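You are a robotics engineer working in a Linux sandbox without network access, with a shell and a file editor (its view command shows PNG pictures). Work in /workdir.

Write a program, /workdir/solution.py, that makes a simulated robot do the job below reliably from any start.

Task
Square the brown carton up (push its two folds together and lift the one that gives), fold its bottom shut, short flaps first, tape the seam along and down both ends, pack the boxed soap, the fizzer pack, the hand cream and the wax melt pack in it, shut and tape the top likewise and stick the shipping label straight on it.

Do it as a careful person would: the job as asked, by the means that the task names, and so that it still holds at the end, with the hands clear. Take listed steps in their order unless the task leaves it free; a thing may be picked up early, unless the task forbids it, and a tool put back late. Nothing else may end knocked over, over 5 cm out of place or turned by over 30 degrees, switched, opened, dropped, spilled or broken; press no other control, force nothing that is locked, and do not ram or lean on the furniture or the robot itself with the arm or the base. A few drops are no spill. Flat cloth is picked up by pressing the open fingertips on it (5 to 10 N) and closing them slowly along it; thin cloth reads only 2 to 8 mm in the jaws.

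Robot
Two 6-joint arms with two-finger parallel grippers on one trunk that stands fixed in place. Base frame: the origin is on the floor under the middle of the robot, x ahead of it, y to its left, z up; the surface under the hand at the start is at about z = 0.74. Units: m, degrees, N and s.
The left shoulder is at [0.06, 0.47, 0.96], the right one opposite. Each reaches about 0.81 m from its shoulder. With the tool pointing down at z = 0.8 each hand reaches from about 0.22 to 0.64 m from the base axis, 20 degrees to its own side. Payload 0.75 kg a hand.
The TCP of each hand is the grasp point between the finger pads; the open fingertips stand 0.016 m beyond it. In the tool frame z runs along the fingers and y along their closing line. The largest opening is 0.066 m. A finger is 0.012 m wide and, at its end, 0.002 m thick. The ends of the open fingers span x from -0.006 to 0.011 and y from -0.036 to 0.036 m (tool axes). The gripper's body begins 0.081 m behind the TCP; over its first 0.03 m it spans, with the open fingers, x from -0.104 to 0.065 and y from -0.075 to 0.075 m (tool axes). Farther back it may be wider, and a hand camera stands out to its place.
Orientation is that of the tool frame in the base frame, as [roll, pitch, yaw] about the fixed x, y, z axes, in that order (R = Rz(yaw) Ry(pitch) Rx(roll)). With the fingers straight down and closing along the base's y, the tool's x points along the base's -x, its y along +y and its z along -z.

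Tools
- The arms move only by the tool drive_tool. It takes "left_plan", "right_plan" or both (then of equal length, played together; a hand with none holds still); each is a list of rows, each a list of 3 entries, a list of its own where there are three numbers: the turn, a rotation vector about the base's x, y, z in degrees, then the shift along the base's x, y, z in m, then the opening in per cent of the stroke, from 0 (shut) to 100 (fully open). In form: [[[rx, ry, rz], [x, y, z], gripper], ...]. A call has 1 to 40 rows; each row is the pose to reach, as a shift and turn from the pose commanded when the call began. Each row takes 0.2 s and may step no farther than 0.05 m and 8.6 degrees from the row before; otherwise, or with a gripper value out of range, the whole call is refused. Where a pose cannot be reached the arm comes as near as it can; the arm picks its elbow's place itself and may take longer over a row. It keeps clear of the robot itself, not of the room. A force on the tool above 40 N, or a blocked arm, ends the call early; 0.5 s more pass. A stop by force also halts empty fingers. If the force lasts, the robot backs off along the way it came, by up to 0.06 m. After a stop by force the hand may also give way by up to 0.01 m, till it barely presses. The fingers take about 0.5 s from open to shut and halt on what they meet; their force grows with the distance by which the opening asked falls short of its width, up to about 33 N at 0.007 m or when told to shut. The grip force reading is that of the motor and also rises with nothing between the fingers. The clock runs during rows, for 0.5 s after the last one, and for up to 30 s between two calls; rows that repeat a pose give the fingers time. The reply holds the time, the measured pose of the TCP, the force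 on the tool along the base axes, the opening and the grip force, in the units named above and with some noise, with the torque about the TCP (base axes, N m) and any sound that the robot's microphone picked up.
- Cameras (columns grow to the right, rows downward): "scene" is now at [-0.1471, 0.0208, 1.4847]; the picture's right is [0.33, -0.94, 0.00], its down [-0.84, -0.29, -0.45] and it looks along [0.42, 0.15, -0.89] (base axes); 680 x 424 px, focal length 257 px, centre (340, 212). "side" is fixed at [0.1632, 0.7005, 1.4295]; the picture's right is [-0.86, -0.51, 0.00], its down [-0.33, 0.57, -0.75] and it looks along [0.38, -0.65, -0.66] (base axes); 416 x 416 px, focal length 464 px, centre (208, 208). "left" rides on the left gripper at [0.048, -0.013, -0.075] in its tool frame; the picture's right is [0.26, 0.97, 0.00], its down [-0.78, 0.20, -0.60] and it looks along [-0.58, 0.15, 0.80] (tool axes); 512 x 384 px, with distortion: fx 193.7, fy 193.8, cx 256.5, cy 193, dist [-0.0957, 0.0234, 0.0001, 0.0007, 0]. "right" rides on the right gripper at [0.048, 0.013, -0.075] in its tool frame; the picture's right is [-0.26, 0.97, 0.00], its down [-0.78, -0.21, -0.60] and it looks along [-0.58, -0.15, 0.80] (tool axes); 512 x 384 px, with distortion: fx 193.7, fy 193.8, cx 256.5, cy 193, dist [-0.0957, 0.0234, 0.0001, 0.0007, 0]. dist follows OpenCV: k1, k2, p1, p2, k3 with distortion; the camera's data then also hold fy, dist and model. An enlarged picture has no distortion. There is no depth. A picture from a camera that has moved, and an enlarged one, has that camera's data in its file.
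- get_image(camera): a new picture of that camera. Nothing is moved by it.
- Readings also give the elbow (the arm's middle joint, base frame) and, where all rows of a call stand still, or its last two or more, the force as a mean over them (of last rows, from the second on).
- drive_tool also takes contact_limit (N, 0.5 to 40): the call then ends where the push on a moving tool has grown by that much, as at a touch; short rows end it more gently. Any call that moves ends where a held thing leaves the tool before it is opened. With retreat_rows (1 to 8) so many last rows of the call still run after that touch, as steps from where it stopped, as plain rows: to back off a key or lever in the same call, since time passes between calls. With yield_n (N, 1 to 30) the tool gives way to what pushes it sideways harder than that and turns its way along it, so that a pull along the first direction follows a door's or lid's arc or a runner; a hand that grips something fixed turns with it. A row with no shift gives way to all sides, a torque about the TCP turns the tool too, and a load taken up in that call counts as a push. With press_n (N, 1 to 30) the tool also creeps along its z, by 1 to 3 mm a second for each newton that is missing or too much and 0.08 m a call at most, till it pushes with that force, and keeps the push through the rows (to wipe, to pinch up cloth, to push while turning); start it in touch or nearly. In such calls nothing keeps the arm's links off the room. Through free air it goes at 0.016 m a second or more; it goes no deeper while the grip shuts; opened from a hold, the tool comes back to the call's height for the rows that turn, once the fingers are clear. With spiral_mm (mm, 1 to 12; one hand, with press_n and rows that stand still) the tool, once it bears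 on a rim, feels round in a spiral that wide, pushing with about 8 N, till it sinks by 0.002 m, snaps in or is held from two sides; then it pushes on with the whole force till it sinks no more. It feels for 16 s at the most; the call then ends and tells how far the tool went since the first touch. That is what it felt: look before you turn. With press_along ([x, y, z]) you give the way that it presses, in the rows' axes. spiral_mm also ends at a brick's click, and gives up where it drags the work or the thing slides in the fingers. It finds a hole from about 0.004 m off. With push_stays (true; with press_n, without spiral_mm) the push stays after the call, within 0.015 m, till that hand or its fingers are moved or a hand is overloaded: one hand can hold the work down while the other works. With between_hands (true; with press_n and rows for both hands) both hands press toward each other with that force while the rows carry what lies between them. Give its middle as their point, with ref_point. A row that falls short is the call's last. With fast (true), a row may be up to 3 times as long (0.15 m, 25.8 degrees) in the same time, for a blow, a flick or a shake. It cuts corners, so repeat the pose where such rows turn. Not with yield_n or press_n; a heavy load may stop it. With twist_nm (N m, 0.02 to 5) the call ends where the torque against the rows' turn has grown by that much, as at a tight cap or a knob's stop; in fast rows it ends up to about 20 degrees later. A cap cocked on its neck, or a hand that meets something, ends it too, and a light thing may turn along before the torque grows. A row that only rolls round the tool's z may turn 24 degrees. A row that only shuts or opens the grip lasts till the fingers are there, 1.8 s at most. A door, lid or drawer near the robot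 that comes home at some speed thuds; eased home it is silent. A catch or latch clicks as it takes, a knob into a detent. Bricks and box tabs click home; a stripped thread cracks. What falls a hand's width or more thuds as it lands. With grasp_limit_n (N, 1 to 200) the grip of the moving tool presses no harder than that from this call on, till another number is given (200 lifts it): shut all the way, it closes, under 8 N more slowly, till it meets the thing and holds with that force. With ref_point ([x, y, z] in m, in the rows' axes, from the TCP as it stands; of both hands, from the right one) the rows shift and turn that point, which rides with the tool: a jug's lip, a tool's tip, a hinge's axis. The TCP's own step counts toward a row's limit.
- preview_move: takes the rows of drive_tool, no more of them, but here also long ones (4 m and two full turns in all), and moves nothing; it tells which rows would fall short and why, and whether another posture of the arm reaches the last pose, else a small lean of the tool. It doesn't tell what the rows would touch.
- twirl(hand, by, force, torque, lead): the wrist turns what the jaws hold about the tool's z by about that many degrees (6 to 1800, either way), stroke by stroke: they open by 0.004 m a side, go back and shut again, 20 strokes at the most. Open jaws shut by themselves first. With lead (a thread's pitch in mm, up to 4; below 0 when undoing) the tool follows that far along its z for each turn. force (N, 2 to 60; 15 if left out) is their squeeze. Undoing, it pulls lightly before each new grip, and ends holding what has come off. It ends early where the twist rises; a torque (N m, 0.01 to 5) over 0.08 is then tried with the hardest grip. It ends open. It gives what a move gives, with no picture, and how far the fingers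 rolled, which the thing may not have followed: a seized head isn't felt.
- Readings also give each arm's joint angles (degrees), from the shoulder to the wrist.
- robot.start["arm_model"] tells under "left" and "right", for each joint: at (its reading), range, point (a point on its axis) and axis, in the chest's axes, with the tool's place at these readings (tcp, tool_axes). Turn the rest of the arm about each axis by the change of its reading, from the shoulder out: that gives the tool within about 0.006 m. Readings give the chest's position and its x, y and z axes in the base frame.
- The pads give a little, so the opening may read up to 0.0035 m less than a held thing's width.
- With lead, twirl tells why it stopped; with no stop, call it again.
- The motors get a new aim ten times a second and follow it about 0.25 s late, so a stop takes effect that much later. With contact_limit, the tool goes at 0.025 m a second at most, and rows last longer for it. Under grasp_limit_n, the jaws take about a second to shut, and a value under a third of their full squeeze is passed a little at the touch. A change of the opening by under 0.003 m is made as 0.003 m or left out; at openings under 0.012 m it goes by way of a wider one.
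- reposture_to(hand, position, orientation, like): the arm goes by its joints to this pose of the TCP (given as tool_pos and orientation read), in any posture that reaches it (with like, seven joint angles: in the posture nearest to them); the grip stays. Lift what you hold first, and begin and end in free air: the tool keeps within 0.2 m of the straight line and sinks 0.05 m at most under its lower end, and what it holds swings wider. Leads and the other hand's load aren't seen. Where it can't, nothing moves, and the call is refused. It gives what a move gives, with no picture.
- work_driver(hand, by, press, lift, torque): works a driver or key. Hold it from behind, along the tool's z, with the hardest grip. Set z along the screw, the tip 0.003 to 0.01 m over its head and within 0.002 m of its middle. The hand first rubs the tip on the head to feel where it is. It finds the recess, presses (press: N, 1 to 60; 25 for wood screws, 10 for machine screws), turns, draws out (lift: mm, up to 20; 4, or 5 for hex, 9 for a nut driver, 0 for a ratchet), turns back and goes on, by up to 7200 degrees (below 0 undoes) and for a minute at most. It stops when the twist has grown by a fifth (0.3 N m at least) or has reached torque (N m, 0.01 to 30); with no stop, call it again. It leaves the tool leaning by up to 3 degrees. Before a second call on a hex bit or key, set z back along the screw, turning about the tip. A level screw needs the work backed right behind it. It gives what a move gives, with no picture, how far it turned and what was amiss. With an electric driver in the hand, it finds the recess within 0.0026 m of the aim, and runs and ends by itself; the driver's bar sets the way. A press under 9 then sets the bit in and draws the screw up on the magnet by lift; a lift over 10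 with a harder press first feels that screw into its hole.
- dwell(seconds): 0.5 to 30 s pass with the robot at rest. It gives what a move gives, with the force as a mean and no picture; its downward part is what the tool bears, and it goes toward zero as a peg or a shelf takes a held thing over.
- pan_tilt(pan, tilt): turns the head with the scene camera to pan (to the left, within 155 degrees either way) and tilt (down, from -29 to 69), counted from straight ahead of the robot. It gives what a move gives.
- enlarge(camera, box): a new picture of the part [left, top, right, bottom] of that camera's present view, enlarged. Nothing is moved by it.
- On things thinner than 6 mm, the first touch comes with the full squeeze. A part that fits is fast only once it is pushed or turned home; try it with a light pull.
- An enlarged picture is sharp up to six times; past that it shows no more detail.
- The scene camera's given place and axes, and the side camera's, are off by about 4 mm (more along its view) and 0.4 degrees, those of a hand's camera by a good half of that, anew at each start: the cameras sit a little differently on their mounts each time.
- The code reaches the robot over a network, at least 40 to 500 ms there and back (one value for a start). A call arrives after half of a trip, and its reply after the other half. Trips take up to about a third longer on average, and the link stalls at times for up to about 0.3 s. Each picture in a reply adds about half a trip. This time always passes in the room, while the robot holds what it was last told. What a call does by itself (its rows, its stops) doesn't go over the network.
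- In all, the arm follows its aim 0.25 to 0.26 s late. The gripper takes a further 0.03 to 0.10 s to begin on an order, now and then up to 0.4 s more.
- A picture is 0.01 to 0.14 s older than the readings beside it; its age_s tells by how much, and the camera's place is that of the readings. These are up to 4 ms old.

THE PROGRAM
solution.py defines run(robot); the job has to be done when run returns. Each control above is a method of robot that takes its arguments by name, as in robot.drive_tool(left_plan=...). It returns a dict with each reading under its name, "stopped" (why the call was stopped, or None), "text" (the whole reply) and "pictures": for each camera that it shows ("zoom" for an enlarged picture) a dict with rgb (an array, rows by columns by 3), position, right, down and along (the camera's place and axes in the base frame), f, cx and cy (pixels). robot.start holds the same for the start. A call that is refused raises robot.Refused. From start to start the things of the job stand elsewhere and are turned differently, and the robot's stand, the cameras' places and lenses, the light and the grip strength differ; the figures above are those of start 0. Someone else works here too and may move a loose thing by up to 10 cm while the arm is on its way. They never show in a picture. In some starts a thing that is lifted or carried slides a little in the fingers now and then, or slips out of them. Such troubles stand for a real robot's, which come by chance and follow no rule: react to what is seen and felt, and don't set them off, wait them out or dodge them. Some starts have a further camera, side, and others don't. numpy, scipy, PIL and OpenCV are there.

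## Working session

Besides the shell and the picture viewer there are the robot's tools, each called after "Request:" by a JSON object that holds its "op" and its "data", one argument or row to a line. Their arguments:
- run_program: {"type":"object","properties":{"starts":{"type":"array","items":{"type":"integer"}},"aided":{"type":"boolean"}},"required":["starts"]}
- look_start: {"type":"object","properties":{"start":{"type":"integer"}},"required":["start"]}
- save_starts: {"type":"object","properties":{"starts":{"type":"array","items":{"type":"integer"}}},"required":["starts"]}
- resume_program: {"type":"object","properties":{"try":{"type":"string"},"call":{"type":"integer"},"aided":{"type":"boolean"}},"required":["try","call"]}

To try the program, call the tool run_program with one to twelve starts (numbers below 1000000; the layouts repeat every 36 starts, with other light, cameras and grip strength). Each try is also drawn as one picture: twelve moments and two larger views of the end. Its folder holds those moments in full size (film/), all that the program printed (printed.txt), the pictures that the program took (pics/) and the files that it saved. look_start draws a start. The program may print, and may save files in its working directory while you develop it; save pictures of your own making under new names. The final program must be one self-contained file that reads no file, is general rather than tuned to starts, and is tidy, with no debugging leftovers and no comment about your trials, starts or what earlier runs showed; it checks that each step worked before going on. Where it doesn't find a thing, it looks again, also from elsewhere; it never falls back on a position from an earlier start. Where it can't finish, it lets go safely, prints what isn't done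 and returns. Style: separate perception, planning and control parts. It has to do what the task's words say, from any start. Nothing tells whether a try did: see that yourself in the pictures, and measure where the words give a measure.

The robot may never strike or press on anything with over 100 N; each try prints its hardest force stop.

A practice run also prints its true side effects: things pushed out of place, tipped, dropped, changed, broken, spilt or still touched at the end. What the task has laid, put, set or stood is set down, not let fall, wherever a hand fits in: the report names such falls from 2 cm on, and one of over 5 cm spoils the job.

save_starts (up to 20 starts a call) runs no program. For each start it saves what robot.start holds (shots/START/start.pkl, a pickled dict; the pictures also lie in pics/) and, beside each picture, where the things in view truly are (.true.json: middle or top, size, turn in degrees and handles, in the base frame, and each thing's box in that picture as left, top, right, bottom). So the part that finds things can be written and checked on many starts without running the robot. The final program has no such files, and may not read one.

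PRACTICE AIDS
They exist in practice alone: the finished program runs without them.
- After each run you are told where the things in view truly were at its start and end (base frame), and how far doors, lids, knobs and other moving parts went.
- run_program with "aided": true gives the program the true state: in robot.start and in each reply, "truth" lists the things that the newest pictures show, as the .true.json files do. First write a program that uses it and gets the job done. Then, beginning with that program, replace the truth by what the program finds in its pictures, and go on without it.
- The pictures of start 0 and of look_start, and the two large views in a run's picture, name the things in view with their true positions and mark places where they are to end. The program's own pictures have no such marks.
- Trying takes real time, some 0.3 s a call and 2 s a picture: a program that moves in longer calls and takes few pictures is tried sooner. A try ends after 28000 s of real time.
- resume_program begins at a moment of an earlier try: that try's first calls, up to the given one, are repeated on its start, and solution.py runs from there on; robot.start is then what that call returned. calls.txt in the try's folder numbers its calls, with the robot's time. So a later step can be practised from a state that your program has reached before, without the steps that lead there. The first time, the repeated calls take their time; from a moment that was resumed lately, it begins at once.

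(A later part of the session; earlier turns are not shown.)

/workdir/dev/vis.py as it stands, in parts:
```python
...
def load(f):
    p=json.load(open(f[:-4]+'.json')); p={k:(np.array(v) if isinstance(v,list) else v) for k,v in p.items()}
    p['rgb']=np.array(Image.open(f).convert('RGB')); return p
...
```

```bash
cd /workdir && cat > dev/truth.py <<'E'
import json,glob
def truth(k):
    d={}
    for f in glob.glob(f'/workdir/shots/{k}/pics/*.true.json'):
        j=json.load(open(f)); j=j if isinstance(j,list) else j.get('things',j.get('truth'))
        for t in j: d[t['name']]=t
    return d
E
python3 - <<'E'
import pickle,numpy as np,sys
sys.path.insert(0,'dev'); from truth import truth
L=pickle.load(open('dev/layouts.pkl','rb'))
for k in sorted(L):
    d=truth(k)
    f=lambda n:(f"{d[n]['centre'][0]:.2f},{d[n]['centre'][1]:5.2f},{d[n]['yaw']:4.0f}" if n in d else '      -        ')
    print(f'{k:2}',*[f(n) for n in ['brown carton','red tape gun','shipping label','boxed soap','fizzer pack','hand cream','wax melt pack']],np.round(L[k][1],2),sep='|')
E
```

```text
 0|0.36, 0.08, -95|      -        |0.32,-0.26,-100|0.49, 0.36, -94|0.48, 0.25, -94|0.57, 0.35, -94|0.56, 0.24, -94|[[0.68 0.13 0.78]
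 [0.68 0.13 0.78]
 [0.69 0.13 0.78]
 ...
 [0.65 0.15 0.78]
 [0.65 0.15 0.78]
 [0.65 0.15 0.78]]
 1|0.42, 0.12,-104|      -        |0.32,-0.21, -94|0.53, 0.41,-163|0.43, 0.38,-163|0.55, 0.33,-163|0.45, 0.30,-163|[[0.68 0.11 0.78]
 [0.68 0.11 0.78]
 [0.68 0.1  0.78]
 [0.68 0.1  0.78]
 [0.68 0.1  0.78]
 [0.68 0.09 0.78]
 [0.68 0.09 0.78]
 [0.67 0.11 0.78]
 [0.67 0.11 0.78]
 [0.67 0.1  0.78]
 [0.67 0.1  0.78]
 [0.67 0.1  0.78]
 [0.67 0.09 0.78]
 [0.67 0.09 0.78]
 [0.67 0.09 0.78]
 [0.67 0.08 0.78]
 [0.67 0.08 0.78]
 [0.67 0.08 0.78]
 [0.67 0.07 0.78]
 [0.67 0.1  0.78]
 [0.67 0.09 0.78]
 [0.67 0.09 0.78]
 [0.67 0.09 0.78]
 [0.67 0.08 0.78]
 [0.67 0.08 0.78]
 [0.67 0.08 0.78]
 [0.67 0.07 0.78]
 [0.67 0.07 0.78]
 [0.67 0.07 0.78]
 [0.67 0.06 0.78]
 [0.66 0.11 0.78]
 [0.66 0.11 0.78]
 [0.66 0.1  0.78]
 [0.66 0.1  0.78]
 [0.66 0.1  0.78]
 [0.66 0.08 0.78]
 [0.66 0.07 0.78]
 [0.66 0.07 0.78]
 [0.66 0.07 0.78]
 [0.66 0.06 0.78]
 [0.66 0.11 0.78]
 [0.66 0.11 0.78]
 [0.66 0.1  0.78]
 [0.66 0.1  0.78]
 [0.66 0.1  0.78]
 [0.66 0.09 0.78]
 [0.66 0.09 0.78]
 [0.66 0.09 0.78]
 [0.66 0.08 0.78]
 [0.66 0.08 0.78]
 [0.65 0.11 0.78]
 [0.65 0.11 0.78]
 [0.65 0.1  0.78]
 [0.65 0.1  0.78]
 [0.65 0.1  0.78]
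 [0.65 0.09 0.78]
 [0.65 0.09 0.78]
 [0.65 0.09 0.78]
 [0.65 0.08 0.78]
 [0.65 0.08 0.78]
 [0.65 0.08 0.78]
 [0.65 0.07 0.78]
 [0.65 0.07 0.78]
 [0.65 0.07 0.78]
 [0.65 0.11 0.78]
 [0.65 0.11 0.78]
 [0.65 0.1  0.78]
 [0.65 0.1  0.78]
 [0.65 0.1  0.78]
 [0.65 0.09 0.78]
 [0.65 0.09 0.78]
 [0.65 0.09 0.78]
 [0.65 0.08 0.78]
 [0.65 0.08 0.78]
 [0.65 0.08 0.78]
 [0.65 0.07 0.78]
 [0.65 0.07 0.78]
 [0.65 0.07 0.78]
 [0.64 0.11 0.79]
 [0.64 0.11 0.79]
 [0.64 0.1  0.79]
 [0.64 0.1  0.79]
 [0.64 0.1  0.79]
 [0.64 0.09 0.79]
 [0.64 0.09 0.79]
 [0.64 0.09 0.79]
 [0.64 0.08 0.79]
 [0.64 0.08 0.79]
 [0.64 0.08 0.79]
 [0.65 0.07 0.79]
 [0.65 0.07 0.79]
 [0.64 0.11 0.79]
 [0.64 0.1  0.79]
 [0.64 0.1  0.79]
 [0.64 0.1  0.79]
 [0.64 0.09 0.79]
 [0.64 0.09 0.79]
 [0.64 0.09 0.79]
 [0.64 0.08 0.79]
 [0.64 0.08 0.79]
 [0.64 0.08 0.79]
 [0.64 0.07 0.79]
 [0.64 0.07 0.79]
 [0.64 0.09 0.78]
 [0.64 0.09 0.78]
 [0.64 0.09 0.78]
 [0.64 0.08 0.78]
 [0.64 0.08 0.78]
 [0.64 0.08 0.78]
 [0.64 0.07 0.78]
 [0.63 0.08 0.78]
 [0.63 0.07 0.78]
 [0.63 0.04 0.78]
 [0.63 0.05 0.78]
 [0.69 0.11 0.78]
 [0.69 0.12 0.79]
 [0.68 0.12 0.78]]
 2|0.34, 0.18, -87|      -        |0.37,-0.22, -88|0.70, 0.41, 171|0.60, 0.42, 171|0.69, 0.33, 171|0.59, 0.34, 171|[[ 0.54  0.09  0.78]
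 [ 0.54  0.09  0.78]
 [ 0.54  0.04  0.78]
 [ 0.54  0.1   0.78]
 [ 0.54  0.09  0.78]
 [ 0.54  0.09  0.78]
 [ 0.54  0.09  0.78]
 [ 0.54  0.09  0.78]
 [ 0.54  0.08  0.78]
 [ 0.54  0.08  0.78]
 [ 0.54  0.08  0.78]
 [ 0.54  0.07  0.78]
 [ 0.54  0.07  0.78]
 [ 0.54  0.07  0.78]
 [ 0.54  0.05  0.78]
 [ 0.54  0.04  0.78]
 [ 0.54  0.04  0.78]
 [ 0.54  0.04  0.78]
 [ 0.54  0.04  0.78]
 [ 0.54  0.03  0.78]
 [ 0.54  0.03  0.78]
 [ 0.54  0.02  0.78]
 [ 0.54  0.1   0.78]
 [ 0.54  0.09  0.78]
 [ 0.54  0.09  0.78]
 [ 0.54  0.09  0.78]
 [ 0.54  0.09  0.78]
 [ 0.54  0.08  0.78]
 [ 0.54  0.08  0.78]
 [ 0.54  0.08  0.78]
 [ 0.54  0.07  0.78]
 [ 0.54  0.07  0.78]
 [ 0.54  0.07  0.78]
 [ 0.54  0.05  0.78]
 [ 0.54  0.04  0.78]
 [ 0.54  0.04  0.78]
 [ 0.54  0.04  0.78]
 [ 0.53  0.09  0.78]
 [ 0.53  0.09  0.78]
 [ 0.53  0.09  0.78]
 [ 0.53  0.08  0.78]
 [ 0.53  0.08  0.78]
 [ 0.53  0.08  0.78]
 [ 0.53  0.08  0.78]
 [ 0.53  0.07  0.78]
 [ 0.53  0.07  0.78]
 [ 0.53  0.09  0.78]
 [ 0.53  0.09  0.78]
 [ 0.53  0.09  0.78]
 [ 0.53  0.08  0.78]
 [ 0.53  0.08  0.78]
 [ 0.53  0.08  0.78]
 [ 0.53  0.08  0.78]
 [ 0.53  0.07  0.78]
 [ 0.53  0.07  0.78]
 [ 0.53  0.09  0.78]
 [ 0.53  0.09  0.78]
 [ 0.53  0.09  0.78]
 [ 0.53  0.08  0.78]
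 [ 0.53  0.08  0.78]
 [ 0.53  0.08  0.78]
 [ 0.74 -0.06  0.78]
 [ 0.65 -0.08  0.78]
 [ 0.64 -0.08  0.78]
 [ 0.65 -0.08  0.79]
 [ 0.64 -0.08  0.79]
 [ 0.64 -0.08  0.79]
 [ 0.65 -0.07  0.78]
 [ 0.65 -0.07  0.78]
 [ 0.64 -0.07  0.78]
 [ 0.64 -0.07  0.78]
 [ 0.64 -0.07  0.78]
 [ 0.64 -0.08  0.78]
 [ 0.65 -0.07  0.78]
 [ 0.65 -0.07  0.78]
 [ 0.65 -0.07  0.78]
 [ 0.64 -0.07  0.78]
 [ 0.64 -0.07  0.78]
 [ 0.64 -0.07  0.78]
 [ 0.63 -0.07  0.78]
 [ 0.65 -0.06  0.78]
 [ 0.65 -0.06  0.78]
 [ 0.65 -0.06  0.78]
 [ 0.64 -0.06  0.78]
 [ 0.64 -0.06  0.78]
 [ 0.64 -0.06  0.78]
 [ 0.64 -0.07  0.78]
 [ 0.63 -0.07  0.78]
 [ 0.65 -0.06  0.79]
 [ 0.65 -0.06  0.79]
 [ 0.64 -0.06  0.79]
 [ 0.64 -0.06  0.79]
 [ 0.64 -0.06  0.79]
 [ 0.64 -0.06  0.79]
 [ 0.63 -0.06  0.79]
 [ 0.63 -0.06  0.79]
 [ 0.65 -0.05  0.78]
 [ 0.64 -0.05  0.78]
 [ 0.64 -0.05  0.78]
 [ 0.64 -0.05  0.78]
 [ 0.64 -0.05  0.78]
 [ 0.63 -0.06  0.78]
 [ 0.63 -0.06  0.78]
 [ 0.65 -0.05  0.78]
 [ 0.64 -0.05  0.78]
 [ 0.64 -0.05  0.78]
 [ 0.64 -0.05  0.78]
 [ 0.64 -0.05  0.78]
 [ 0.63 -0.05  0.78]
 [ 0.63 -0.05  0.78]
 [ 0.63 -0.05  0.78]
 [ 0.64 -0.04  0.78]
 [ 0.64 -0.04  0.78]
 [ 0.64 -0.04  0.78]
 [ 0.64 -0.04  0.78]
 [ 0.63 -0.05  0.78]
 [ 0.63 -0.05  0.78]
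 [ 0.63 -0.05  0.78]
 [ 0.64 -0.04  0.78]
 [ 0.64 -0.04  0.78]
 [ 0.64 -0.04  0.78]
 [ 0.64 -0.04  0.78]
 [ 0.63 -0.04  0.78]
 [ 0.63 -0.04  0.78]
 [ 0.63 -0.04  0.78]
 [ 0.64 -0.03  0.78]
 [ 0.64 -0.03  0.78]
 [ 0.63 -0.03  0.78]
 [ 0.63 -0.04  0.78]
 [ 0.63 -0.04  0.78]
 [ 0.63 -0.04  0.78]
 [ 0.63 -0.03  0.78]
 [ 0.63 -0.03  0.78]
 [ 0.63 -0.03  0.78]
 [ 0.63 -0.03  0.78]
 [ 0.63 -0.03  0.78]
 [ 0.53  0.15  0.78]
 [ 0.53  0.15  0.78]
 [ 0.52  0.15  0.78]
 [ 0.53  0.16  0.78]
 [ 0.52  0.16  0.78]]
 3|0.35, 0.01, -90|      -        |0.33,-0.33, -90|0.64, 0.20,  77|0.66, 0.30,  77|0.56, 0.22,  77|0.58, 0.32,  77|[[ 0.57 -0.13  0.78]
 [ 0.57 -0.13  0.78]
 [ 0.57 -0.14  0.78]
 ...
 [ 0.58 -0.26  0.78]
 [ 0.58 -0.26  0.78]
 [ 0.58 -0.26  0.78]]
 4|0.33, 0.10, -79|      -        |0.34,-0.27, -95|0.58, 0.21,  70|0.61, 0.31,  70|0.50, 0.24,  70|0.54, 0.34,  70|[[ 0.64 -0.17  0.78]
 [ 0.64 -0.17  0.78]
 [ 0.63 -0.17  0.78]
 ...
 [ 0.6  -0.18  0.78]
 [ 0.6  -0.18  0.78]
 [ 0.61 -0.18  0.78]]
 5|0.35, 0.01, -90|      -        |0.33,-0.33, -90|0.47, 0.20,   9|0.58, 0.22,   9|0.46, 0.28,   9|0.57, 0.30,   9|[[ 0.79  0.06  0.78]
 [ 0.76  0.    0.78]
 [ 0.6  -0.19  0.78]
 ...
 [ 0.45  0.29  0.78]
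 [ 0.45  0.29  0.78]
 [ 0.44  0.3   0.78]]
 6|0.40, 0.12, -90|      -        |0.38,-0.23, -90|0.43, 0.30,  -7|0.53, 0.29,  -7|0.44, 0.38,  -7|0.54, 0.37,  -7|[[ 0.62  0.07  0.78]
 [ 0.62  0.07  0.78]
 [ 0.62  0.06  0.78]
 ...
 [ 0.65 -0.14  0.78]
 [ 0.66 -0.14  0.78]
 [ 0.64 -0.14  0.78]]
 7|0.26, 0.18, -69|      -        |0.36,-0.17, -85|0.56, 0.33, 104|0.54, 0.43, 104|0.48, 0.32, 104|0.46, 0.42, 104|[[0.5  0.29 0.78]
 [0.51 0.05 0.78]
 [0.51 0.04 0.78]
 ...
 [0.52 0.29 0.78]
 [0.51 0.3  0.78]
 [0.51 0.3  0.78]]
 8|0.40, 0.17, -90|      -        |0.38,-0.17, -90|0.70, 0.31,-177|0.59, 0.30,-177|0.70, 0.22,-177|0.59, 0.22,-177|[[ 0.66 -0.08  0.78]
 [ 0.66 -0.06  0.78]
 [ 0.66 -0.06  0.78]
 [ 0.66 -0.06  0.78]
 [ 0.66 -0.07  0.78]
 [ 0.66 -0.07  0.78]
 [ 0.66 -0.07  0.78]
 [ 0.65 -0.07  0.78]
 [ 0.65 -0.08  0.78]
 [ 0.65 -0.05  0.78]
 [ 0.65 -0.05  0.78]
 [ 0.65 -0.06  0.78]
 [ 0.65 -0.06  0.78]
 [ 0.6   0.04  0.78]
 [ 0.6   0.04  0.78]
 [ 0.6   0.04  0.78]
 [ 0.6   0.03  0.78]
 [ 0.6   0.03  0.78]
 [ 0.6   0.05  0.78]
 [ 0.72  0.19  0.78]
 [ 0.73  0.19  0.78]
 [ 0.66  0.2   0.78]
 [ 0.66  0.19  0.78]
 [ 0.66  0.19  0.78]
 [ 0.66  0.19  0.78]
 [ 0.67  0.18  0.78]
 [ 0.65  0.18  0.78]
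 [ 0.66  0.16  0.78]
 [ 0.66  0.16  0.78]
 [ 0.56  0.15  0.78]
 [ 0.62  0.13  0.79]
 [ 0.62  0.13  0.79]
 [ 0.63  0.12  0.78]
 [ 0.61  0.12  0.78]
 [ 0.62  0.12  0.78]
 [ 0.62  0.12  0.78]
 [ 0.63  0.12  0.78]
 [ 0.61  0.12  0.78]
 [ 0.61  0.12  0.78]
 [ 0.63  0.12  0.78]
 [ 0.61  0.12  0.78]
 [ 0.61  0.12  0.78]
 [ 0.63  0.11  0.78]
 [ 0.61  0.11  0.78]
 [ 0.61  0.11  0.78]
 [ 0.61  0.11  0.78]
 [ 0.63  0.11  0.78]
 [ 0.61  0.11  0.78]
 [ 0.61  0.11  0.78]
 [ 0.61  0.11  0.78]
 [ 0.63  0.11  0.78]
 [ 0.61  0.11  0.78]
 [ 0.61  0.1   0.78]
 [ 0.61  0.1   0.78]
 [ 0.61  0.1   0.78]
 [ 0.63  0.1   0.78]
 [ 0.61  0.1   0.78]
 [ 0.61  0.1   0.78]
 [ 0.61  0.1   0.78]
 [ 0.63  0.1   0.78]
 [ 0.61  0.1   0.78]
 [ 0.61  0.09  0.78]
 [ 0.63  0.09  0.78]
 [ 0.61  0.09  0.78]
 [ 0.61  0.09  0.78]
 [ 0.61  0.09  0.78]
 [ 0.61  0.09  0.78]
 [ 0.63  0.09  0.78]
 [ 0.61  0.09  0.78]
 [ 0.61  0.09  0.78]
 [ 0.61  0.08  0.78]
 [ 0.61  0.08  0.78]
 [ 0.63  0.08  0.78]
 [ 0.61  0.08  0.78]
 [ 0.61  0.08  0.78]
 [ 0.63  0.08  0.78]
 [ 0.61  0.08  0.78]
 [ 0.61  0.08  0.78]
 [ 0.61  0.07  0.78]
 [ 0.61  0.07  0.78]
 [ 0.63  0.07  0.78]
 [ 0.61  0.07  0.78]
 [ 0.61  0.07  0.78]
 [ 0.61  0.07  0.78]
 [ 0.61  0.07  0.78]
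 [ 0.61  0.07  0.78]
 [ 0.61  0.06  0.78]
 [ 0.61  0.06  0.78]
 [ 0.63  0.06  0.78]
 [ 0.61  0.06  0.78]
 [ 0.61  0.06  0.78]
 [ 0.61  0.06  0.78]
 [ 0.63  0.05  0.78]
 [ 0.61  0.05  0.78]
 [ 0.63  0.05  0.78]
 [ 0.61  0.05  0.78]
 [ 0.61  0.05  0.78]
 [ 0.61  0.05  0.78]
 [ 0.63  0.04  0.78]
 [ 0.61  0.04  0.78]
 [ 0.63  0.04  0.78]
 [ 0.61  0.04  0.78]
 [ 0.61  0.04  0.78]
 [ 0.63  0.04  0.78]
 [ 0.61  0.04  0.78]
 [ 0.61  0.04  0.78]
 [ 0.63  0.03  0.78]
 [ 0.61  0.03  0.78]
 [ 0.61  0.03  0.78]
 [ 0.63  0.03  0.78]
 [ 0.61  0.03  0.78]
 [ 0.61  0.03  0.78]
 [ 0.61  0.03  0.78]
 [ 0.61  0.03  0.78]
 [ 0.61  0.03  0.78]
 [ 0.63  0.02  0.78]
 [ 0.61  0.02  0.78]
 [ 0.63  0.02  0.78]
 [ 0.61  0.02  0.78]
 [ 0.61  0.02  0.78]
 [ 0.61  0.02  0.78]
 [ 0.61  0.02  0.78]
 [ 0.63  0.02  0.78]
 [ 0.61  0.02  0.78]
 [ 0.63  0.01  0.78]
 [ 0.61  0.01  0.78]
 [ 0.61  0.01  0.78]
 [ 0.63  0.01  0.78]
 [ 0.61  0.01  0.78]
 [ 0.63  0.01  0.78]
 [ 0.61  0.01  0.78]
 [ 0.61  0.    0.78]
 [ 0.62  0.    0.78]
 [ 0.62  0.    0.78]
 [ 0.62  0.    0.78]
 [ 0.63  0.    0.78]
 [ 0.63  0.    0.78]
 [ 0.61  0.    0.78]
 [ 0.61  0.    0.78]
 [ 0.61  0.    0.78]
 [ 0.62 -0.    0.78]
 [ 0.62 -0.    0.78]
 [ 0.62 -0.    0.78]
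 [ 0.62 -0.    0.78]
 [ 0.61 -0.    0.78]
 [ 0.61 -0.    0.78]
 [ 0.61 -0.    0.78]
 [ 0.62 -0.    0.78]
 [ 0.62 -0.    0.78]
 [ 0.62 -0.    0.78]
 [ 0.6  -0.    0.78]
 [ 0.61 -0.    0.78]
 [ 0.61 -0.    0.78]
 [ 0.61 -0.01  0.78]
 [ 0.62 -0.01  0.78]
 [ 0.6  -0.01  0.78]
 [ 0.61 -0.01  0.78]
 [ 0.61 -0.01  0.78]
 [ 0.61 -0.01  0.78]
 [ 0.61 -0.01  0.78]
 [ 0.66 -0.02  0.78]
 [ 0.6  -0.01  0.78]
 [ 0.61 -0.01  0.78]
 [ 0.61 -0.01  0.78]
 [ 0.65 -0.02  0.78]
 [ 0.65 -0.02  0.78]
 [ 0.65 -0.02  0.78]
 [ 0.67 -0.02  0.78]
 [ 0.67 -0.02  0.78]
 [ 0.67 -0.02  0.78]
 [ 0.6  -0.01  0.78]
 [ 0.61 -0.01  0.78]
 [ 0.64 -0.02  0.78]
 [ 0.64 -0.02  0.78]
 [ 0.68 -0.03  0.78]
 [ 0.64 -0.02  0.78]
 [ 0.68 -0.03  0.78]
 [ 0.63 -0.02  0.78]
 [ 0.63 -0.02  0.78]
 [ 0.66 -0.03  0.78]
 [ 0.68 -0.03  0.78]
 [ 0.63 -0.03  0.78]
 [ 0.67 -0.03  0.78]
 [ 0.68 -0.04  0.78]
 [ 0.69 -0.04  0.78]
 [ 0.63 -0.03  0.78]
 [ 0.69 -0.04  0.78]
 [ 0.62 -0.03  0.78]
 [ 0.69 -0.04  0.78]
 [ 0.69 -0.04  0.78]
 [ 0.62 -0.03  0.78]
 [ 0.67 -0.04  0.78]
 [ 0.67 -0.04  0.78]
 [ 0.68 -0.04  0.78]
 [ 0.68 -0.04  0.78]
 [ 0.69 -0.04  0.78]
 [ 0.62 -0.04  0.78]
 [ 0.67 -0.04  0.78]
 [ 0.68 -0.05  0.78]
 [ 0.68 -0.05  0.78]
 [ 0.68 -0.05  0.78]
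 [ 0.62 -0.04  0.78]
 [ 0.67 -0.05  0.78]
 [ 0.68 -0.05  0.78]
 [ 0.68 -0.05  0.78]
 [ 0.68 -0.05  0.78]
 [ 0.69 -0.05  0.78]
 [ 0.62 -0.04  0.78]
 [ 0.68 -0.05  0.78]
 [ 0.68 -0.05  0.78]
 [ 0.69 -0.05  0.78]
 [ 0.62 -0.04  0.78]
 [ 0.64 -0.05  0.78]
 [ 0.68 -0.05  0.78]
 [ 0.68 -0.06  0.78]
 [ 0.69 -0.06  0.78]
 [ 0.62 -0.05  0.78]
 [ 0.64 -0.05  0.78]
 [ 0.67 -0.06  0.78]
 [ 0.68 -0.06  0.78]
 [ 0.68 -0.06  0.78]
 [ 0.68 -0.06  0.78]
 [ 0.68 -0.06  0.78]
 [ 0.64 -0.05  0.78]
 [ 0.67 -0.06  0.78]
 [ 0.68 -0.06  0.78]
 [ 0.68 -0.06  0.78]
 [ 0.68 -0.06  0.78]
 [ 0.68 -0.06  0.78]
 [ 0.69 -0.06  0.78]
 [ 0.64 -0.06  0.78]
 [ 0.64 -0.06  0.78]
 [ 0.66 -0.06  0.78]
 [ 0.66 -0.06  0.78]
 [ 0.68 -0.06  0.78]
 [ 0.69 -0.06  0.78]
 [ 0.62 -0.05  0.78]
 [ 0.64 -0.06  0.78]
 [ 0.64 -0.06  0.78]
 [ 0.67 -0.06  0.78]
 [ 0.68 -0.07  0.78]
 [ 0.69 -0.07  0.78]
 [ 0.61 -0.06  0.78]
 [ 0.64 -0.06  0.78]
 [ 0.64 -0.06  0.78]
 [ 0.67 -0.07  0.78]
 [ 0.67 -0.07  0.78]
 [ 0.68 -0.07  0.78]
 [ 0.68 -0.07  0.78]
 [ 0.69 -0.07  0.78]
 [ 0.62 -0.06  0.78]
 [ 0.65 -0.07  0.78]
 [ 0.65 -0.07  0.78]
 [ 0.65 -0.07  0.78]
 [ 0.65 -0.07  0.78]
 [ 0.65 -0.07  0.78]
 [ 0.66 -0.07  0.78]
 [ 0.67 -0.07  0.78]
 [ 0.69 -0.07  0.78]
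 [ 0.62 -0.06  0.78]
 [ 0.66 -0.07  0.78]
 [ 0.68 -0.08  0.78]
 [ 0.68 -0.08  0.78]
 [ 0.62 -0.07  0.78]
 [ 0.62 -0.07  0.78]
 [ 0.67 -0.08  0.78]
 [ 0.68 -0.08  0.78]
 [ 0.62 -0.07  0.78]
 [ 0.67 -0.08  0.78]
 [ 0.62 -0.08  0.78]
 [ 0.67 -0.09  0.78]
 [ 0.63 -0.08  0.78]
 [ 0.67 -0.09  0.78]
 [ 0.63 -0.08  0.78]
 [ 0.63 -0.08  0.78]
 [ 0.66 -0.09  0.78]
 [ 0.66 -0.09  0.78]
 [ 0.64 -0.09  0.78]
 [ 0.64 -0.09  0.78]
 [ 0.64 -0.09  0.78]
 [ 0.64 -0.09  0.78]
 [ 0.65 -0.09  0.78]
 [ 0.65 -0.09  0.78]
 [ 0.62 -0.1   0.78]
 [ 0.66 -0.11  0.78]
 [ 0.63 -0.1   0.78]
 [ 0.66 -0.11  0.78]]
 9|0.42, 0.23, -79|      -        |0.42,-0.16, -83|0.67, 0.38, -98|0.66, 0.28, -98|0.76, 0.37, -98|0.74, 0.26, -98|[[ 0.73 -0.04  0.78]
 [ 0.74 -0.04  0.78]
 [ 0.74 -0.04  0.78]
 ...
 [ 0.65  0.18  0.79]
 [ 0.64  0.18  0.79]
 [ 0.64  0.17  0.79]]
10|0.40, 0.03, -85|      -        |0.40,-0.33, -77|0.57, 0.19,   7|0.67, 0.20,   7|0.56, 0.27,   7|0.67, 0.28,   7|[[ 0.7  -0.16  0.78]
 [ 0.71 -0.18  0.78]
 [ 0.71 -0.18  0.78]
 ...
 [ 0.66 -0.21  0.78]
 [ 0.68 -0.21  0.78]
 [ 0.68 -0.21  0.78]]
11|0.41, 0.08, -84|      -        |0.36,-0.27,-103|0.68, 0.19, 121|0.63, 0.28, 121|0.61, 0.15, 121|0.56, 0.24, 121|[[ 0.66 -0.22  0.79]
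 [ 0.66 -0.23  0.79]
 [ 0.66 -0.23  0.79]
 [ 0.66 -0.22  0.79]
 [ 0.66 -0.23  0.79]
 [ 0.66 -0.23  0.79]
 [ 0.65 -0.22  0.78]
 [ 0.65 -0.23  0.78]
 [ 0.65 -0.23  0.78]
 [ 0.65 -0.22  0.79]
 [ 0.65 -0.22  0.79]
 [ 0.64 -0.23  0.79]
 [ 0.64 -0.22  0.78]
 [ 0.64 -0.22  0.78]
 [ 0.65 -0.1   0.78]
 [ 0.64 -0.1   0.78]
 [ 0.64 -0.11  0.78]
 [ 0.64 -0.11  0.78]
 [ 0.64 -0.12  0.78]
 [ 0.64 -0.12  0.78]
 [ 0.64 -0.12  0.78]
 [ 0.64 -0.13  0.78]
 [ 0.66 -0.03  0.78]
 [ 0.66 -0.04  0.78]
 [ 0.66 -0.04  0.78]
 [ 0.66 -0.05  0.78]
 [ 0.65 -0.05  0.78]
 [ 0.64 -0.1   0.78]
 [ 0.64 -0.1   0.78]
 [ 0.64 -0.11  0.78]
 [ 0.64 -0.11  0.78]
 [ 0.64 -0.11  0.78]
 [ 0.65 -0.03  0.78]
 [ 0.65 -0.04  0.78]
 [ 0.63 -0.12  0.78]
 [ 0.63 -0.12  0.78]
 [ 0.65 -0.04  0.79]
 [ 0.64 -0.04  0.79]
 [ 0.64 -0.05  0.79]
 [ 0.63 -0.09  0.79]
 [ 0.63 -0.1   0.79]
 [ 0.63 -0.1   0.79]
 [ 0.63 -0.1   0.79]
 [ 0.63 -0.11  0.79]
 [ 0.62 -0.11  0.79]
 [ 0.62 -0.12  0.79]
 [ 0.62 -0.12  0.79]
 [ 0.62 -0.12  0.79]
 [ 0.62 -0.13  0.79]
 [ 0.64 -0.03  0.78]
 [ 0.64 -0.03  0.78]
 [ 0.64 -0.04  0.78]
 [ 0.64 -0.04  0.78]
 [ 0.64 -0.04  0.78]
 [ 0.64 -0.05  0.78]
 [ 0.62 -0.1   0.78]
 [ 0.62 -0.1   0.78]
 [ 0.62 -0.1   0.78]
 [ 0.62 -0.11  0.78]
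 [ 0.62 -0.11  0.78]
 [ 0.62 -0.11  0.78]
 [ 0.62 -0.12  0.78]
 [ 0.62 -0.12  0.78]
 [ 0.61 -0.13  0.78]
 [ 0.64 -0.03  0.78]
 [ 0.64 -0.04  0.78]
 [ 0.63 -0.04  0.78]
 [ 0.63 -0.04  0.78]
 [ 0.62 -0.09  0.78]
 [ 0.62 -0.09  0.78]
 [ 0.62 -0.1   0.78]
 [ 0.62 -0.1   0.78]
 [ 0.61 -0.11  0.78]
 [ 0.61 -0.11  0.78]
 [ 0.61 -0.11  0.78]
 [ 0.61 -0.12  0.78]
 [ 0.61 -0.12  0.78]
 [ 0.61 -0.12  0.78]
 [ 0.63 -0.03  0.78]
 [ 0.63 -0.04  0.78]
 [ 0.63 -0.04  0.78]
 [ 0.63 -0.05  0.78]
 [ 0.61 -0.09  0.78]
 [ 0.61 -0.09  0.78]
 [ 0.61 -0.1   0.78]
 [ 0.61 -0.1   0.78]
 [ 0.61 -0.1   0.78]
 [ 0.61 -0.11  0.78]
 [ 0.61 -0.11  0.78]
 [ 0.61 -0.12  0.78]
 [ 0.6  -0.12  0.78]
 [ 0.6  -0.12  0.78]
 [ 0.62 -0.03  0.78]
 [ 0.62 -0.04  0.78]
 [ 0.6  -0.11  0.78]
 [ 0.6  -0.11  0.78]
 [ 0.6  -0.12  0.78]
 [ 0.67 -0.23  0.78]
 [ 0.68 -0.22  0.78]
 [ 0.68 -0.22  0.78]
 [ 0.67 -0.23  0.78]
 [ 0.67 -0.23  0.78]
 [ 0.67 -0.23  0.78]
 [ 0.63 -0.25  0.78]
 [ 0.67 -0.22  0.78]
 [ 0.67 -0.22  0.78]
 [ 0.67 -0.22  0.78]
 [ 0.66 -0.22  0.78]
 [ 0.63 -0.24  0.78]
 [ 0.63 -0.24  0.78]
 [ 0.62 -0.24  0.78]
 [ 0.67 -0.21  0.78]
 [ 0.67 -0.21  0.78]
 [ 0.67 -0.21  0.78]
 [ 0.66 -0.22  0.78]
 [ 0.66 -0.22  0.78]
 [ 0.63 -0.24  0.78]
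 [ 0.62 -0.24  0.78]
 [ 0.62 -0.24  0.78]
 [ 0.62 -0.24  0.78]
 [ 0.67 -0.21  0.78]
 [ 0.67 -0.21  0.78]
 [ 0.66 -0.21  0.78]
 [ 0.66 -0.21  0.78]
 [ 0.63 -0.23  0.78]
 [ 0.62 -0.23  0.78]
 [ 0.62 -0.23  0.78]
 [ 0.62 -0.23  0.78]
 [ 0.62 -0.23  0.78]
 [ 0.61 -0.24  0.78]
 [ 0.67 -0.2   0.78]
 [ 0.66 -0.2   0.78]
 [ 0.66 -0.2   0.78]
 [ 0.66 -0.21  0.78]
 [ 0.62 -0.22  0.78]
 [ 0.62 -0.22  0.78]
 [ 0.62 -0.23  0.78]
 [ 0.62 -0.23  0.78]
 [ 0.61 -0.23  0.78]
 [ 0.61 -0.23  0.78]
 [ 0.66 -0.2   0.78]
 [ 0.66 -0.2   0.78]
 [ 0.66 -0.2   0.78]
 [ 0.66 -0.2   0.78]
 [ 0.62 -0.22  0.78]
 [ 0.62 -0.22  0.78]
 [ 0.62 -0.22  0.78]
 [ 0.62 -0.22  0.78]
 [ 0.61 -0.22  0.78]
 [ 0.61 -0.22  0.78]
 [ 0.66 -0.19  0.78]
 [ 0.66 -0.19  0.78]
 [ 0.62 -0.21  0.78]
 [ 0.62 -0.21  0.78]
 [ 0.62 -0.21  0.78]
 [ 0.61 -0.22  0.78]
 [ 0.61 -0.22  0.78]
 [ 0.61 -0.22  0.78]
 [ 0.61 -0.22  0.78]
 [ 0.66 -0.19  0.79]
 [ 0.65 -0.19  0.79]
 [ 0.62 -0.21  0.79]
 [ 0.62 -0.21  0.79]
 [ 0.61 -0.21  0.79]
 [ 0.61 -0.21  0.79]
 [ 0.61 -0.21  0.79]
 [ 0.61 -0.21  0.79]
 [ 0.65 -0.18  0.78]
 [ 0.65 -0.18  0.78]
 [ 0.62 -0.2   0.78]
 [ 0.62 -0.2   0.78]
 [ 0.61 -0.2   0.78]
 [ 0.61 -0.2   0.78]
 [ 0.61 -0.21  0.78]
 [ 0.61 -0.21  0.78]
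 [ 0.65 -0.18  0.78]
 [ 0.62 -0.19  0.78]
 [ 0.61 -0.2   0.78]
 [ 0.61 -0.2   0.78]
 [ 0.61 -0.2   0.78]
 [ 0.61 -0.19  0.78]
 [ 0.64 -0.09  0.78]
 [ 0.63 -0.09  0.78]
 [ 0.64 -0.08  0.78]
 [ 0.64 -0.08  0.78]
 [ 0.63 -0.09  0.78]
 [ 0.63 -0.09  0.78]
 [ 0.63 -0.09  0.78]
 [ 0.64 -0.08  0.78]
 [ 0.63 -0.08  0.78]
 [ 0.63 -0.08  0.78]
 [ 0.63 -0.08  0.78]
 [ 0.63 -0.08  0.78]
 [ 0.64 -0.07  0.78]
 [ 0.63 -0.07  0.78]
 [ 0.63 -0.08  0.78]
 [ 0.63 -0.08  0.78]
 [ 0.63 -0.08  0.78]
 [ 0.62 -0.08  0.78]
 [ 0.63 -0.07  0.78]
 [ 0.63 -0.07  0.78]
 [ 0.63 -0.07  0.78]
 [ 0.62 -0.07  0.78]
 [ 0.62 -0.08  0.78]
 [ 0.62 -0.08  0.78]
 [ 0.63 -0.06  0.78]
 [ 0.63 -0.07  0.78]
 [ 0.63 -0.07  0.78]
 [ 0.62 -0.07  0.78]
 [ 0.62 -0.07  0.78]
 [ 0.62 -0.07  0.78]
 [ 0.62 -0.07  0.78]
 [ 0.63 -0.06  0.78]
 [ 0.63 -0.06  0.78]
 [ 0.62 -0.06  0.78]
 [ 0.62 -0.06  0.78]
 [ 0.62 -0.07  0.78]
 [ 0.62 -0.07  0.78]
 [ 0.61 -0.07  0.78]
 [ 0.63 -0.06  0.78]
 [ 0.63 -0.06  0.78]
 [ 0.62 -0.06  0.78]
 [ 0.62 -0.06  0.78]
 [ 0.62 -0.06  0.78]
 [ 0.62 -0.06  0.78]
 [ 0.61 -0.06  0.78]
 [ 0.61 -0.06  0.78]
 [ 0.61 -0.06  0.78]
 [ 0.63 -0.05  0.78]
 [ 0.62 -0.05  0.78]
 [ 0.62 -0.05  0.78]
 [ 0.62 -0.05  0.78]
 [ 0.62 -0.06  0.78]
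 [ 0.61 -0.06  0.78]
 [ 0.61 -0.06  0.78]
 [ 0.61 -0.06  0.78]
 [ 0.61 -0.06  0.78]
 [ 0.62 -0.05  0.78]
 [ 0.62 -0.05  0.78]
 [ 0.62 -0.05  0.78]
 [ 0.62 -0.05  0.78]
 [ 0.61 -0.05  0.78]
 [ 0.61 -0.05  0.78]
 [ 0.61 -0.05  0.78]
 [ 0.61 -0.06  0.78]
 [ 0.6  -0.06  0.78]
 [ 0.62 -0.04  0.78]
 [ 0.62 -0.04  0.78]
 [ 0.62 -0.04  0.78]
 [ 0.62 -0.05  0.78]
 [ 0.61 -0.05  0.78]
 [ 0.61 -0.05  0.78]
 [ 0.61 -0.05  0.78]
 [ 0.61 -0.05  0.78]
 [ 0.6  -0.05  0.78]
 [ 0.62 -0.04  0.78]
 [ 0.62 -0.04  0.78]
 [ 0.62 -0.04  0.78]
 [ 0.61 -0.04  0.78]
 [ 0.61 -0.04  0.78]
 [ 0.61 -0.04  0.78]
 [ 0.61 -0.04  0.78]
 [ 0.6  -0.05  0.78]
 [ 0.62 -0.03  0.78]
 [ 0.62 -0.03  0.78]
 [ 0.61 -0.04  0.78]
 [ 0.61 -0.04  0.78]
 [ 0.61 -0.04  0.78]
 [ 0.61 -0.04  0.78]
 [ 0.62 -0.03  0.78]
 [ 0.61 -0.03  0.78]
 [ 0.61 -0.03  0.78]
 [ 0.61 -0.03  0.78]
 [ 0.61 -0.03  0.78]
 [ 0.61 -0.03  0.78]
 [ 0.61 -0.03  0.78]
 [ 0.61 -0.03  0.78]
 [ 0.61 -0.02  0.78]
 [ 0.61 -0.02  0.78]
 [ 0.6   0.15  0.78]
 [ 0.6   0.16  0.78]
 [ 0.57  0.19  0.78]
 [ 0.6   0.2   0.78]
 [ 0.59  0.2   0.78]
 [ 0.59  0.2   0.78]]
12|      -        |      -        |0.34,-0.29, -92|0.49, 0.26,  -2|0.60, 0.26,  -2|0.50, 0.34,  -2|0.60, 0.34,  -2|[[ 0.63 -0.06  0.78]
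 [ 0.63 -0.06  0.78]
 [ 0.63 -0.06  0.78]
 ...
 [ 0.67 -0.19  0.78]
 [ 0.68 -0.2   0.78]
 [ 0.63 -0.18  0.78]]
13|0.34, 0.18, -85|      -        |0.41,-0.16,-103|0.49, 0.39, -15|0.59, 0.36, -15|0.51, 0.47, -15|0.61, 0.44, -15|[[0.6  0.16 0.78]
 [0.6  0.16 0.78]
 [0.61 0.15 0.78]
 ...
 [0.57 0.15 0.78]
 [0.56 0.14 0.78]
 [0.56 0.14 0.78]]
14|0.35, 0.01, -90|      -        |0.33,-0.33, -90|0.61, 0.18,  73|0.64, 0.28,  73|0.54, 0.20,  73|0.57, 0.30,  73|[[ 0.6  -0.19  0.78]
 [ 0.6  -0.19  0.78]
 [ 0.6  -0.27  0.78]
 ...
 [ 0.59 -0.24  0.78]
 [ 0.6  -0.24  0.78]
 [ 0.6  -0.25  0.78]]
15|      -        |      -        |0.33,-0.33, -90|0.56, 0.28, -95|0.55, 0.18, -95|0.64, 0.27, -95|0.63, 0.17, -95|[[ 0.61  0.22  0.78]
 [ 0.61  0.22  0.79]
 [ 0.6   0.22  0.78]
 ...
 [ 0.6  -0.23  0.78]
 [ 0.6  -0.23  0.78]
 [ 0.6  -0.23  0.78]]
16|      -        |      -        |0.33,-0.33, -90|0.49, 0.24, -17|0.59, 0.21, -17|0.52, 0.32, -17|0.62, 0.29, -17|[[ 0.62 -0.25  0.78]
 [ 0.61 -0.25  0.78]
 [ 0.6  -0.25  0.78]
 ...
 [ 0.59 -0.24  0.78]
 [ 0.59 -0.24  0.78]
 [ 0.6  -0.24  0.78]]
17|0.35, 0.14, -77|      -        |0.44,-0.27, -92|0.51, 0.35, -92|0.51, 0.24, -92|0.60, 0.34, -92|0.59, 0.24, -92|[[ 0.67 -0.1   0.78]
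 [ 0.67 -0.12  0.78]
 [ 0.66 -0.09  0.78]
 ...
 [ 0.6   0.1   0.79]
 [ 0.6   0.09  0.79]
 [ 0.6   0.09  0.79]]
18|0.35, 0.07, -90|      -        |0.33,-0.28, -90|0.65, 0.14,  80|0.67, 0.24,  80|0.57, 0.15,  80|0.59, 0.26,  80|[[ 0.64 -0.14  0.78]
 [ 0.64 -0.14  0.78]
 [ 0.63 -0.14  0.78]
 ...
 [ 0.6  -0.19  0.78]
 [ 0.6  -0.19  0.78]
 [ 0.6  -0.19  0.78]]
19|0.31, 0.01, -74|      -        |0.36,-0.33, -82|0.49, 0.30, 168|0.39, 0.32, 168|0.47, 0.22, 168|0.37, 0.24, 168|[[ 0.62 -0.11  0.78]
 [ 0.62 -0.12  0.78]
 [ 0.62 -0.12  0.78]
 ...
 [ 0.43  0.25  0.79]
 [ 0.43  0.25  0.79]
 [ 0.42  0.25  0.79]]
20|0.34, 0.04, -80|      -        |0.36,-0.31, -99|0.59, 0.28,-161|0.49, 0.25,-161|0.62, 0.21,-161|0.52, 0.17,-161|[[ 0.62  0.19  0.78]
 [ 0.61  0.19  0.79]
 [ 0.67 -0.2   0.78]
 [ 0.67 -0.2   0.78]
 [ 0.66 -0.2   0.78]
 [ 0.66 -0.2   0.78]
 [ 0.66 -0.2   0.78]
 [ 0.67 -0.19  0.78]
 [ 0.66 -0.19  0.78]
 [ 0.66 -0.19  0.78]
 [ 0.66 -0.2   0.78]
 [ 0.66 -0.2   0.78]
 [ 0.66 -0.19  0.78]
 [ 0.66 -0.19  0.78]
 [ 0.66 -0.19  0.78]
 [ 0.66 -0.19  0.78]
 [ 0.65 -0.19  0.78]
 [ 0.66 -0.18  0.78]
 [ 0.66 -0.18  0.78]
 [ 0.66 -0.19  0.78]
 [ 0.65 -0.19  0.78]
 [ 0.65 -0.19  0.78]
 [ 0.66 -0.18  0.78]
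 [ 0.66 -0.18  0.78]
 [ 0.66 -0.18  0.78]
 [ 0.65 -0.18  0.78]
 [ 0.65 -0.18  0.78]
 [ 0.66 -0.18  0.78]
 [ 0.65 -0.18  0.78]
 [ 0.65 -0.18  0.78]
 [ 0.65 -0.18  0.78]
 [ 0.65 -0.17  0.78]
 [ 0.65 -0.17  0.78]
 [ 0.65 -0.17  0.78]
 [ 0.58 -0.13  0.78]
 [ 0.58 -0.13  0.78]
 [ 0.58 -0.13  0.78]
 [ 0.58 -0.12  0.78]
 [ 0.58 -0.13  0.78]
 [ 0.57 -0.13  0.78]
 [ 0.57 -0.13  0.78]
 [ 0.58 -0.12  0.78]
 [ 0.58 -0.12  0.78]
 [ 0.57 -0.12  0.78]
 [ 0.57 -0.12  0.78]
 [ 0.58 -0.12  0.78]
 [ 0.57 -0.12  0.78]
 [ 0.57 -0.12  0.78]
 [ 0.57 -0.12  0.78]
 [ 0.57 -0.11  0.78]
 [ 0.57 -0.11  0.78]
 [ 0.57 -0.11  0.78]
 [ 0.57 -0.11  0.78]
 [ 0.57 -0.06  0.78]
 [ 0.56 -0.06  0.78]
 [ 0.57 -0.06  0.78]
 [ 0.56 -0.06  0.78]
 [ 0.56 -0.06  0.78]
 [ 0.56 -0.06  0.78]
 [ 0.56 -0.05  0.78]
 [ 0.56 -0.05  0.78]
 [ 0.56 -0.05  0.78]
 [ 0.56 -0.05  0.78]
 [ 0.56 -0.05  0.78]
 [ 0.56 -0.05  0.78]
 [ 0.56 -0.05  0.78]
 [ 0.56 -0.05  0.78]
 [ 0.55 -0.05  0.78]
 [ 0.55 -0.05  0.78]
 [ 0.56 -0.04  0.78]
 [ 0.56 -0.04  0.78]
 [ 0.56 -0.05  0.78]
 [ 0.56 -0.05  0.78]
 [ 0.55 -0.05  0.78]
 [ 0.56 -0.04  0.78]
 [ 0.56 -0.04  0.78]
 [ 0.56 -0.04  0.78]
 [ 0.55 -0.04  0.78]
 [ 0.55 -0.04  0.78]
 [ 0.55 -0.04  0.78]
 [ 0.56 -0.04  0.79]
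 [ 0.56 -0.04  0.79]
 [ 0.55 -0.04  0.79]
 [ 0.55 -0.04  0.79]
 [ 0.55 -0.04  0.79]
 [ 0.55 -0.04  0.79]
 [ 0.56 -0.03  0.78]
 [ 0.55 -0.03  0.78]
 [ 0.55 -0.03  0.78]
 [ 0.55 -0.04  0.78]
 [ 0.55 -0.04  0.78]
 [ 0.55 -0.04  0.78]
 [ 0.56 -0.03  0.78]
 [ 0.56 -0.03  0.78]
 [ 0.55 -0.03  0.78]
 [ 0.55 -0.03  0.78]
 [ 0.55 -0.03  0.78]
 [ 0.55 -0.03  0.78]
 [ 0.54 -0.03  0.78]
 [ 0.56 -0.02  0.78]
 [ 0.55 -0.03  0.78]
 [ 0.55 -0.03  0.78]
 [ 0.55 -0.03  0.78]
 [ 0.55 -0.03  0.78]
 [ 0.55 -0.03  0.78]
 [ 0.54 -0.03  0.78]
 [ 0.55 -0.02  0.78]
 [ 0.55 -0.02  0.78]
 [ 0.55 -0.02  0.78]
 [ 0.55 -0.02  0.78]
 [ 0.55 -0.02  0.78]
 [ 0.54 -0.03  0.78]
 [ 0.54 -0.03  0.78]
 [ 0.55 -0.02  0.78]
 [ 0.55 -0.02  0.78]
 [ 0.55 -0.02  0.78]
 [ 0.55 -0.02  0.78]
 [ 0.54 -0.02  0.78]
 [ 0.54 -0.02  0.78]
 [ 0.54 -0.02  0.78]
 [ 0.55 -0.01  0.78]
 [ 0.55 -0.01  0.78]
 [ 0.55 -0.02  0.78]
 [ 0.55 -0.02  0.78]
 [ 0.54 -0.02  0.78]
 [ 0.54 -0.02  0.78]
 [ 0.55 -0.01  0.78]
 [ 0.55 -0.01  0.78]
 [ 0.55 -0.01  0.79]
 [ 0.55 -0.01  0.79]
 [ 0.55 -0.01  0.79]
 [ 0.54 -0.01  0.79]
 [ 0.54 -0.01  0.79]
 [ 0.54 -0.01  0.79]
 [ 0.54 -0.01  0.79]
 [ 0.54 -0.01  0.79]
 [ 0.55 -0.    0.78]
 [ 0.55 -0.    0.78]
 [ 0.54 -0.    0.78]
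 [ 0.54 -0.    0.78]
 [ 0.54 -0.01  0.78]
 [ 0.54 -0.01  0.78]
 [ 0.54 -0.01  0.78]
 [ 0.53 -0.01  0.78]
 [ 0.55  0.    0.78]
 [ 0.55  0.    0.78]
 [ 0.54 -0.    0.78]
 [ 0.54 -0.    0.78]
 [ 0.54 -0.    0.78]
 [ 0.54 -0.    0.78]
 [ 0.53 -0.    0.78]
 [ 0.53 -0.    0.78]
 [ 0.55  0.01  0.78]
 [ 0.54  0.    0.78]
 [ 0.54  0.    0.78]
 [ 0.54  0.    0.78]
 [ 0.54  0.    0.78]
 [ 0.54  0.    0.78]
 [ 0.53  0.    0.78]
 [ 0.53 -0.    0.78]
 [ 0.54  0.01  0.78]
 [ 0.54  0.01  0.78]
 [ 0.54  0.01  0.78]
 [ 0.54  0.01  0.78]
 [ 0.54  0.01  0.78]
 [ 0.53  0.    0.78]
 [ 0.53  0.    0.78]
 [ 0.53  0.    0.78]
 [ 0.54  0.01  0.78]
 [ 0.54  0.01  0.78]
 [ 0.54  0.01  0.78]
 [ 0.54  0.01  0.78]
 [ 0.53  0.01  0.78]
 [ 0.53  0.01  0.78]
 [ 0.54  0.01  0.78]
 [ 0.54  0.01  0.78]
 [ 0.53  0.01  0.78]
 [ 0.53  0.01  0.78]
 [ 0.53  0.02  0.78]
 [ 0.62  0.25  0.78]
 [ 0.62  0.24  0.78]
 [ 0.6   0.24  0.78]
 [ 0.6   0.23  0.78]
 [ 0.59  0.23  0.78]
 [ 0.59  0.23  0.78]
 [ 0.59  0.23  0.78]
 [ 0.63  0.25  0.78]
 [ 0.59  0.24  0.78]]
21|0.34, 0.20, -76|      -        |0.35,-0.19, -90|0.55, 0.34, -13|0.65, 0.32, -13|0.57, 0.42, -13|0.67, 0.40, -13|[[ 0.6  -0.12  0.78]
 [ 0.65 -0.09  0.78]
 [ 0.64 -0.09  0.78]
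 ...
 [ 0.63  0.14  0.78]
 [ 0.63  0.14  0.78]
 [ 0.63  0.15  0.78]]
22|0.30,-0.01, -82|      -        |0.33,-0.33, -90|0.38, 0.24, -31|0.47, 0.19, -31|0.42, 0.31, -31|0.51, 0.25, -31|[[ 0.61 -0.23  0.78]
 [ 0.61 -0.23  0.78]
 [ 0.61 -0.24  0.78]
 ...
 [ 0.55 -0.24  0.78]
 [ 0.56 -0.24  0.78]
 [ 0.56 -0.24  0.78]]
```

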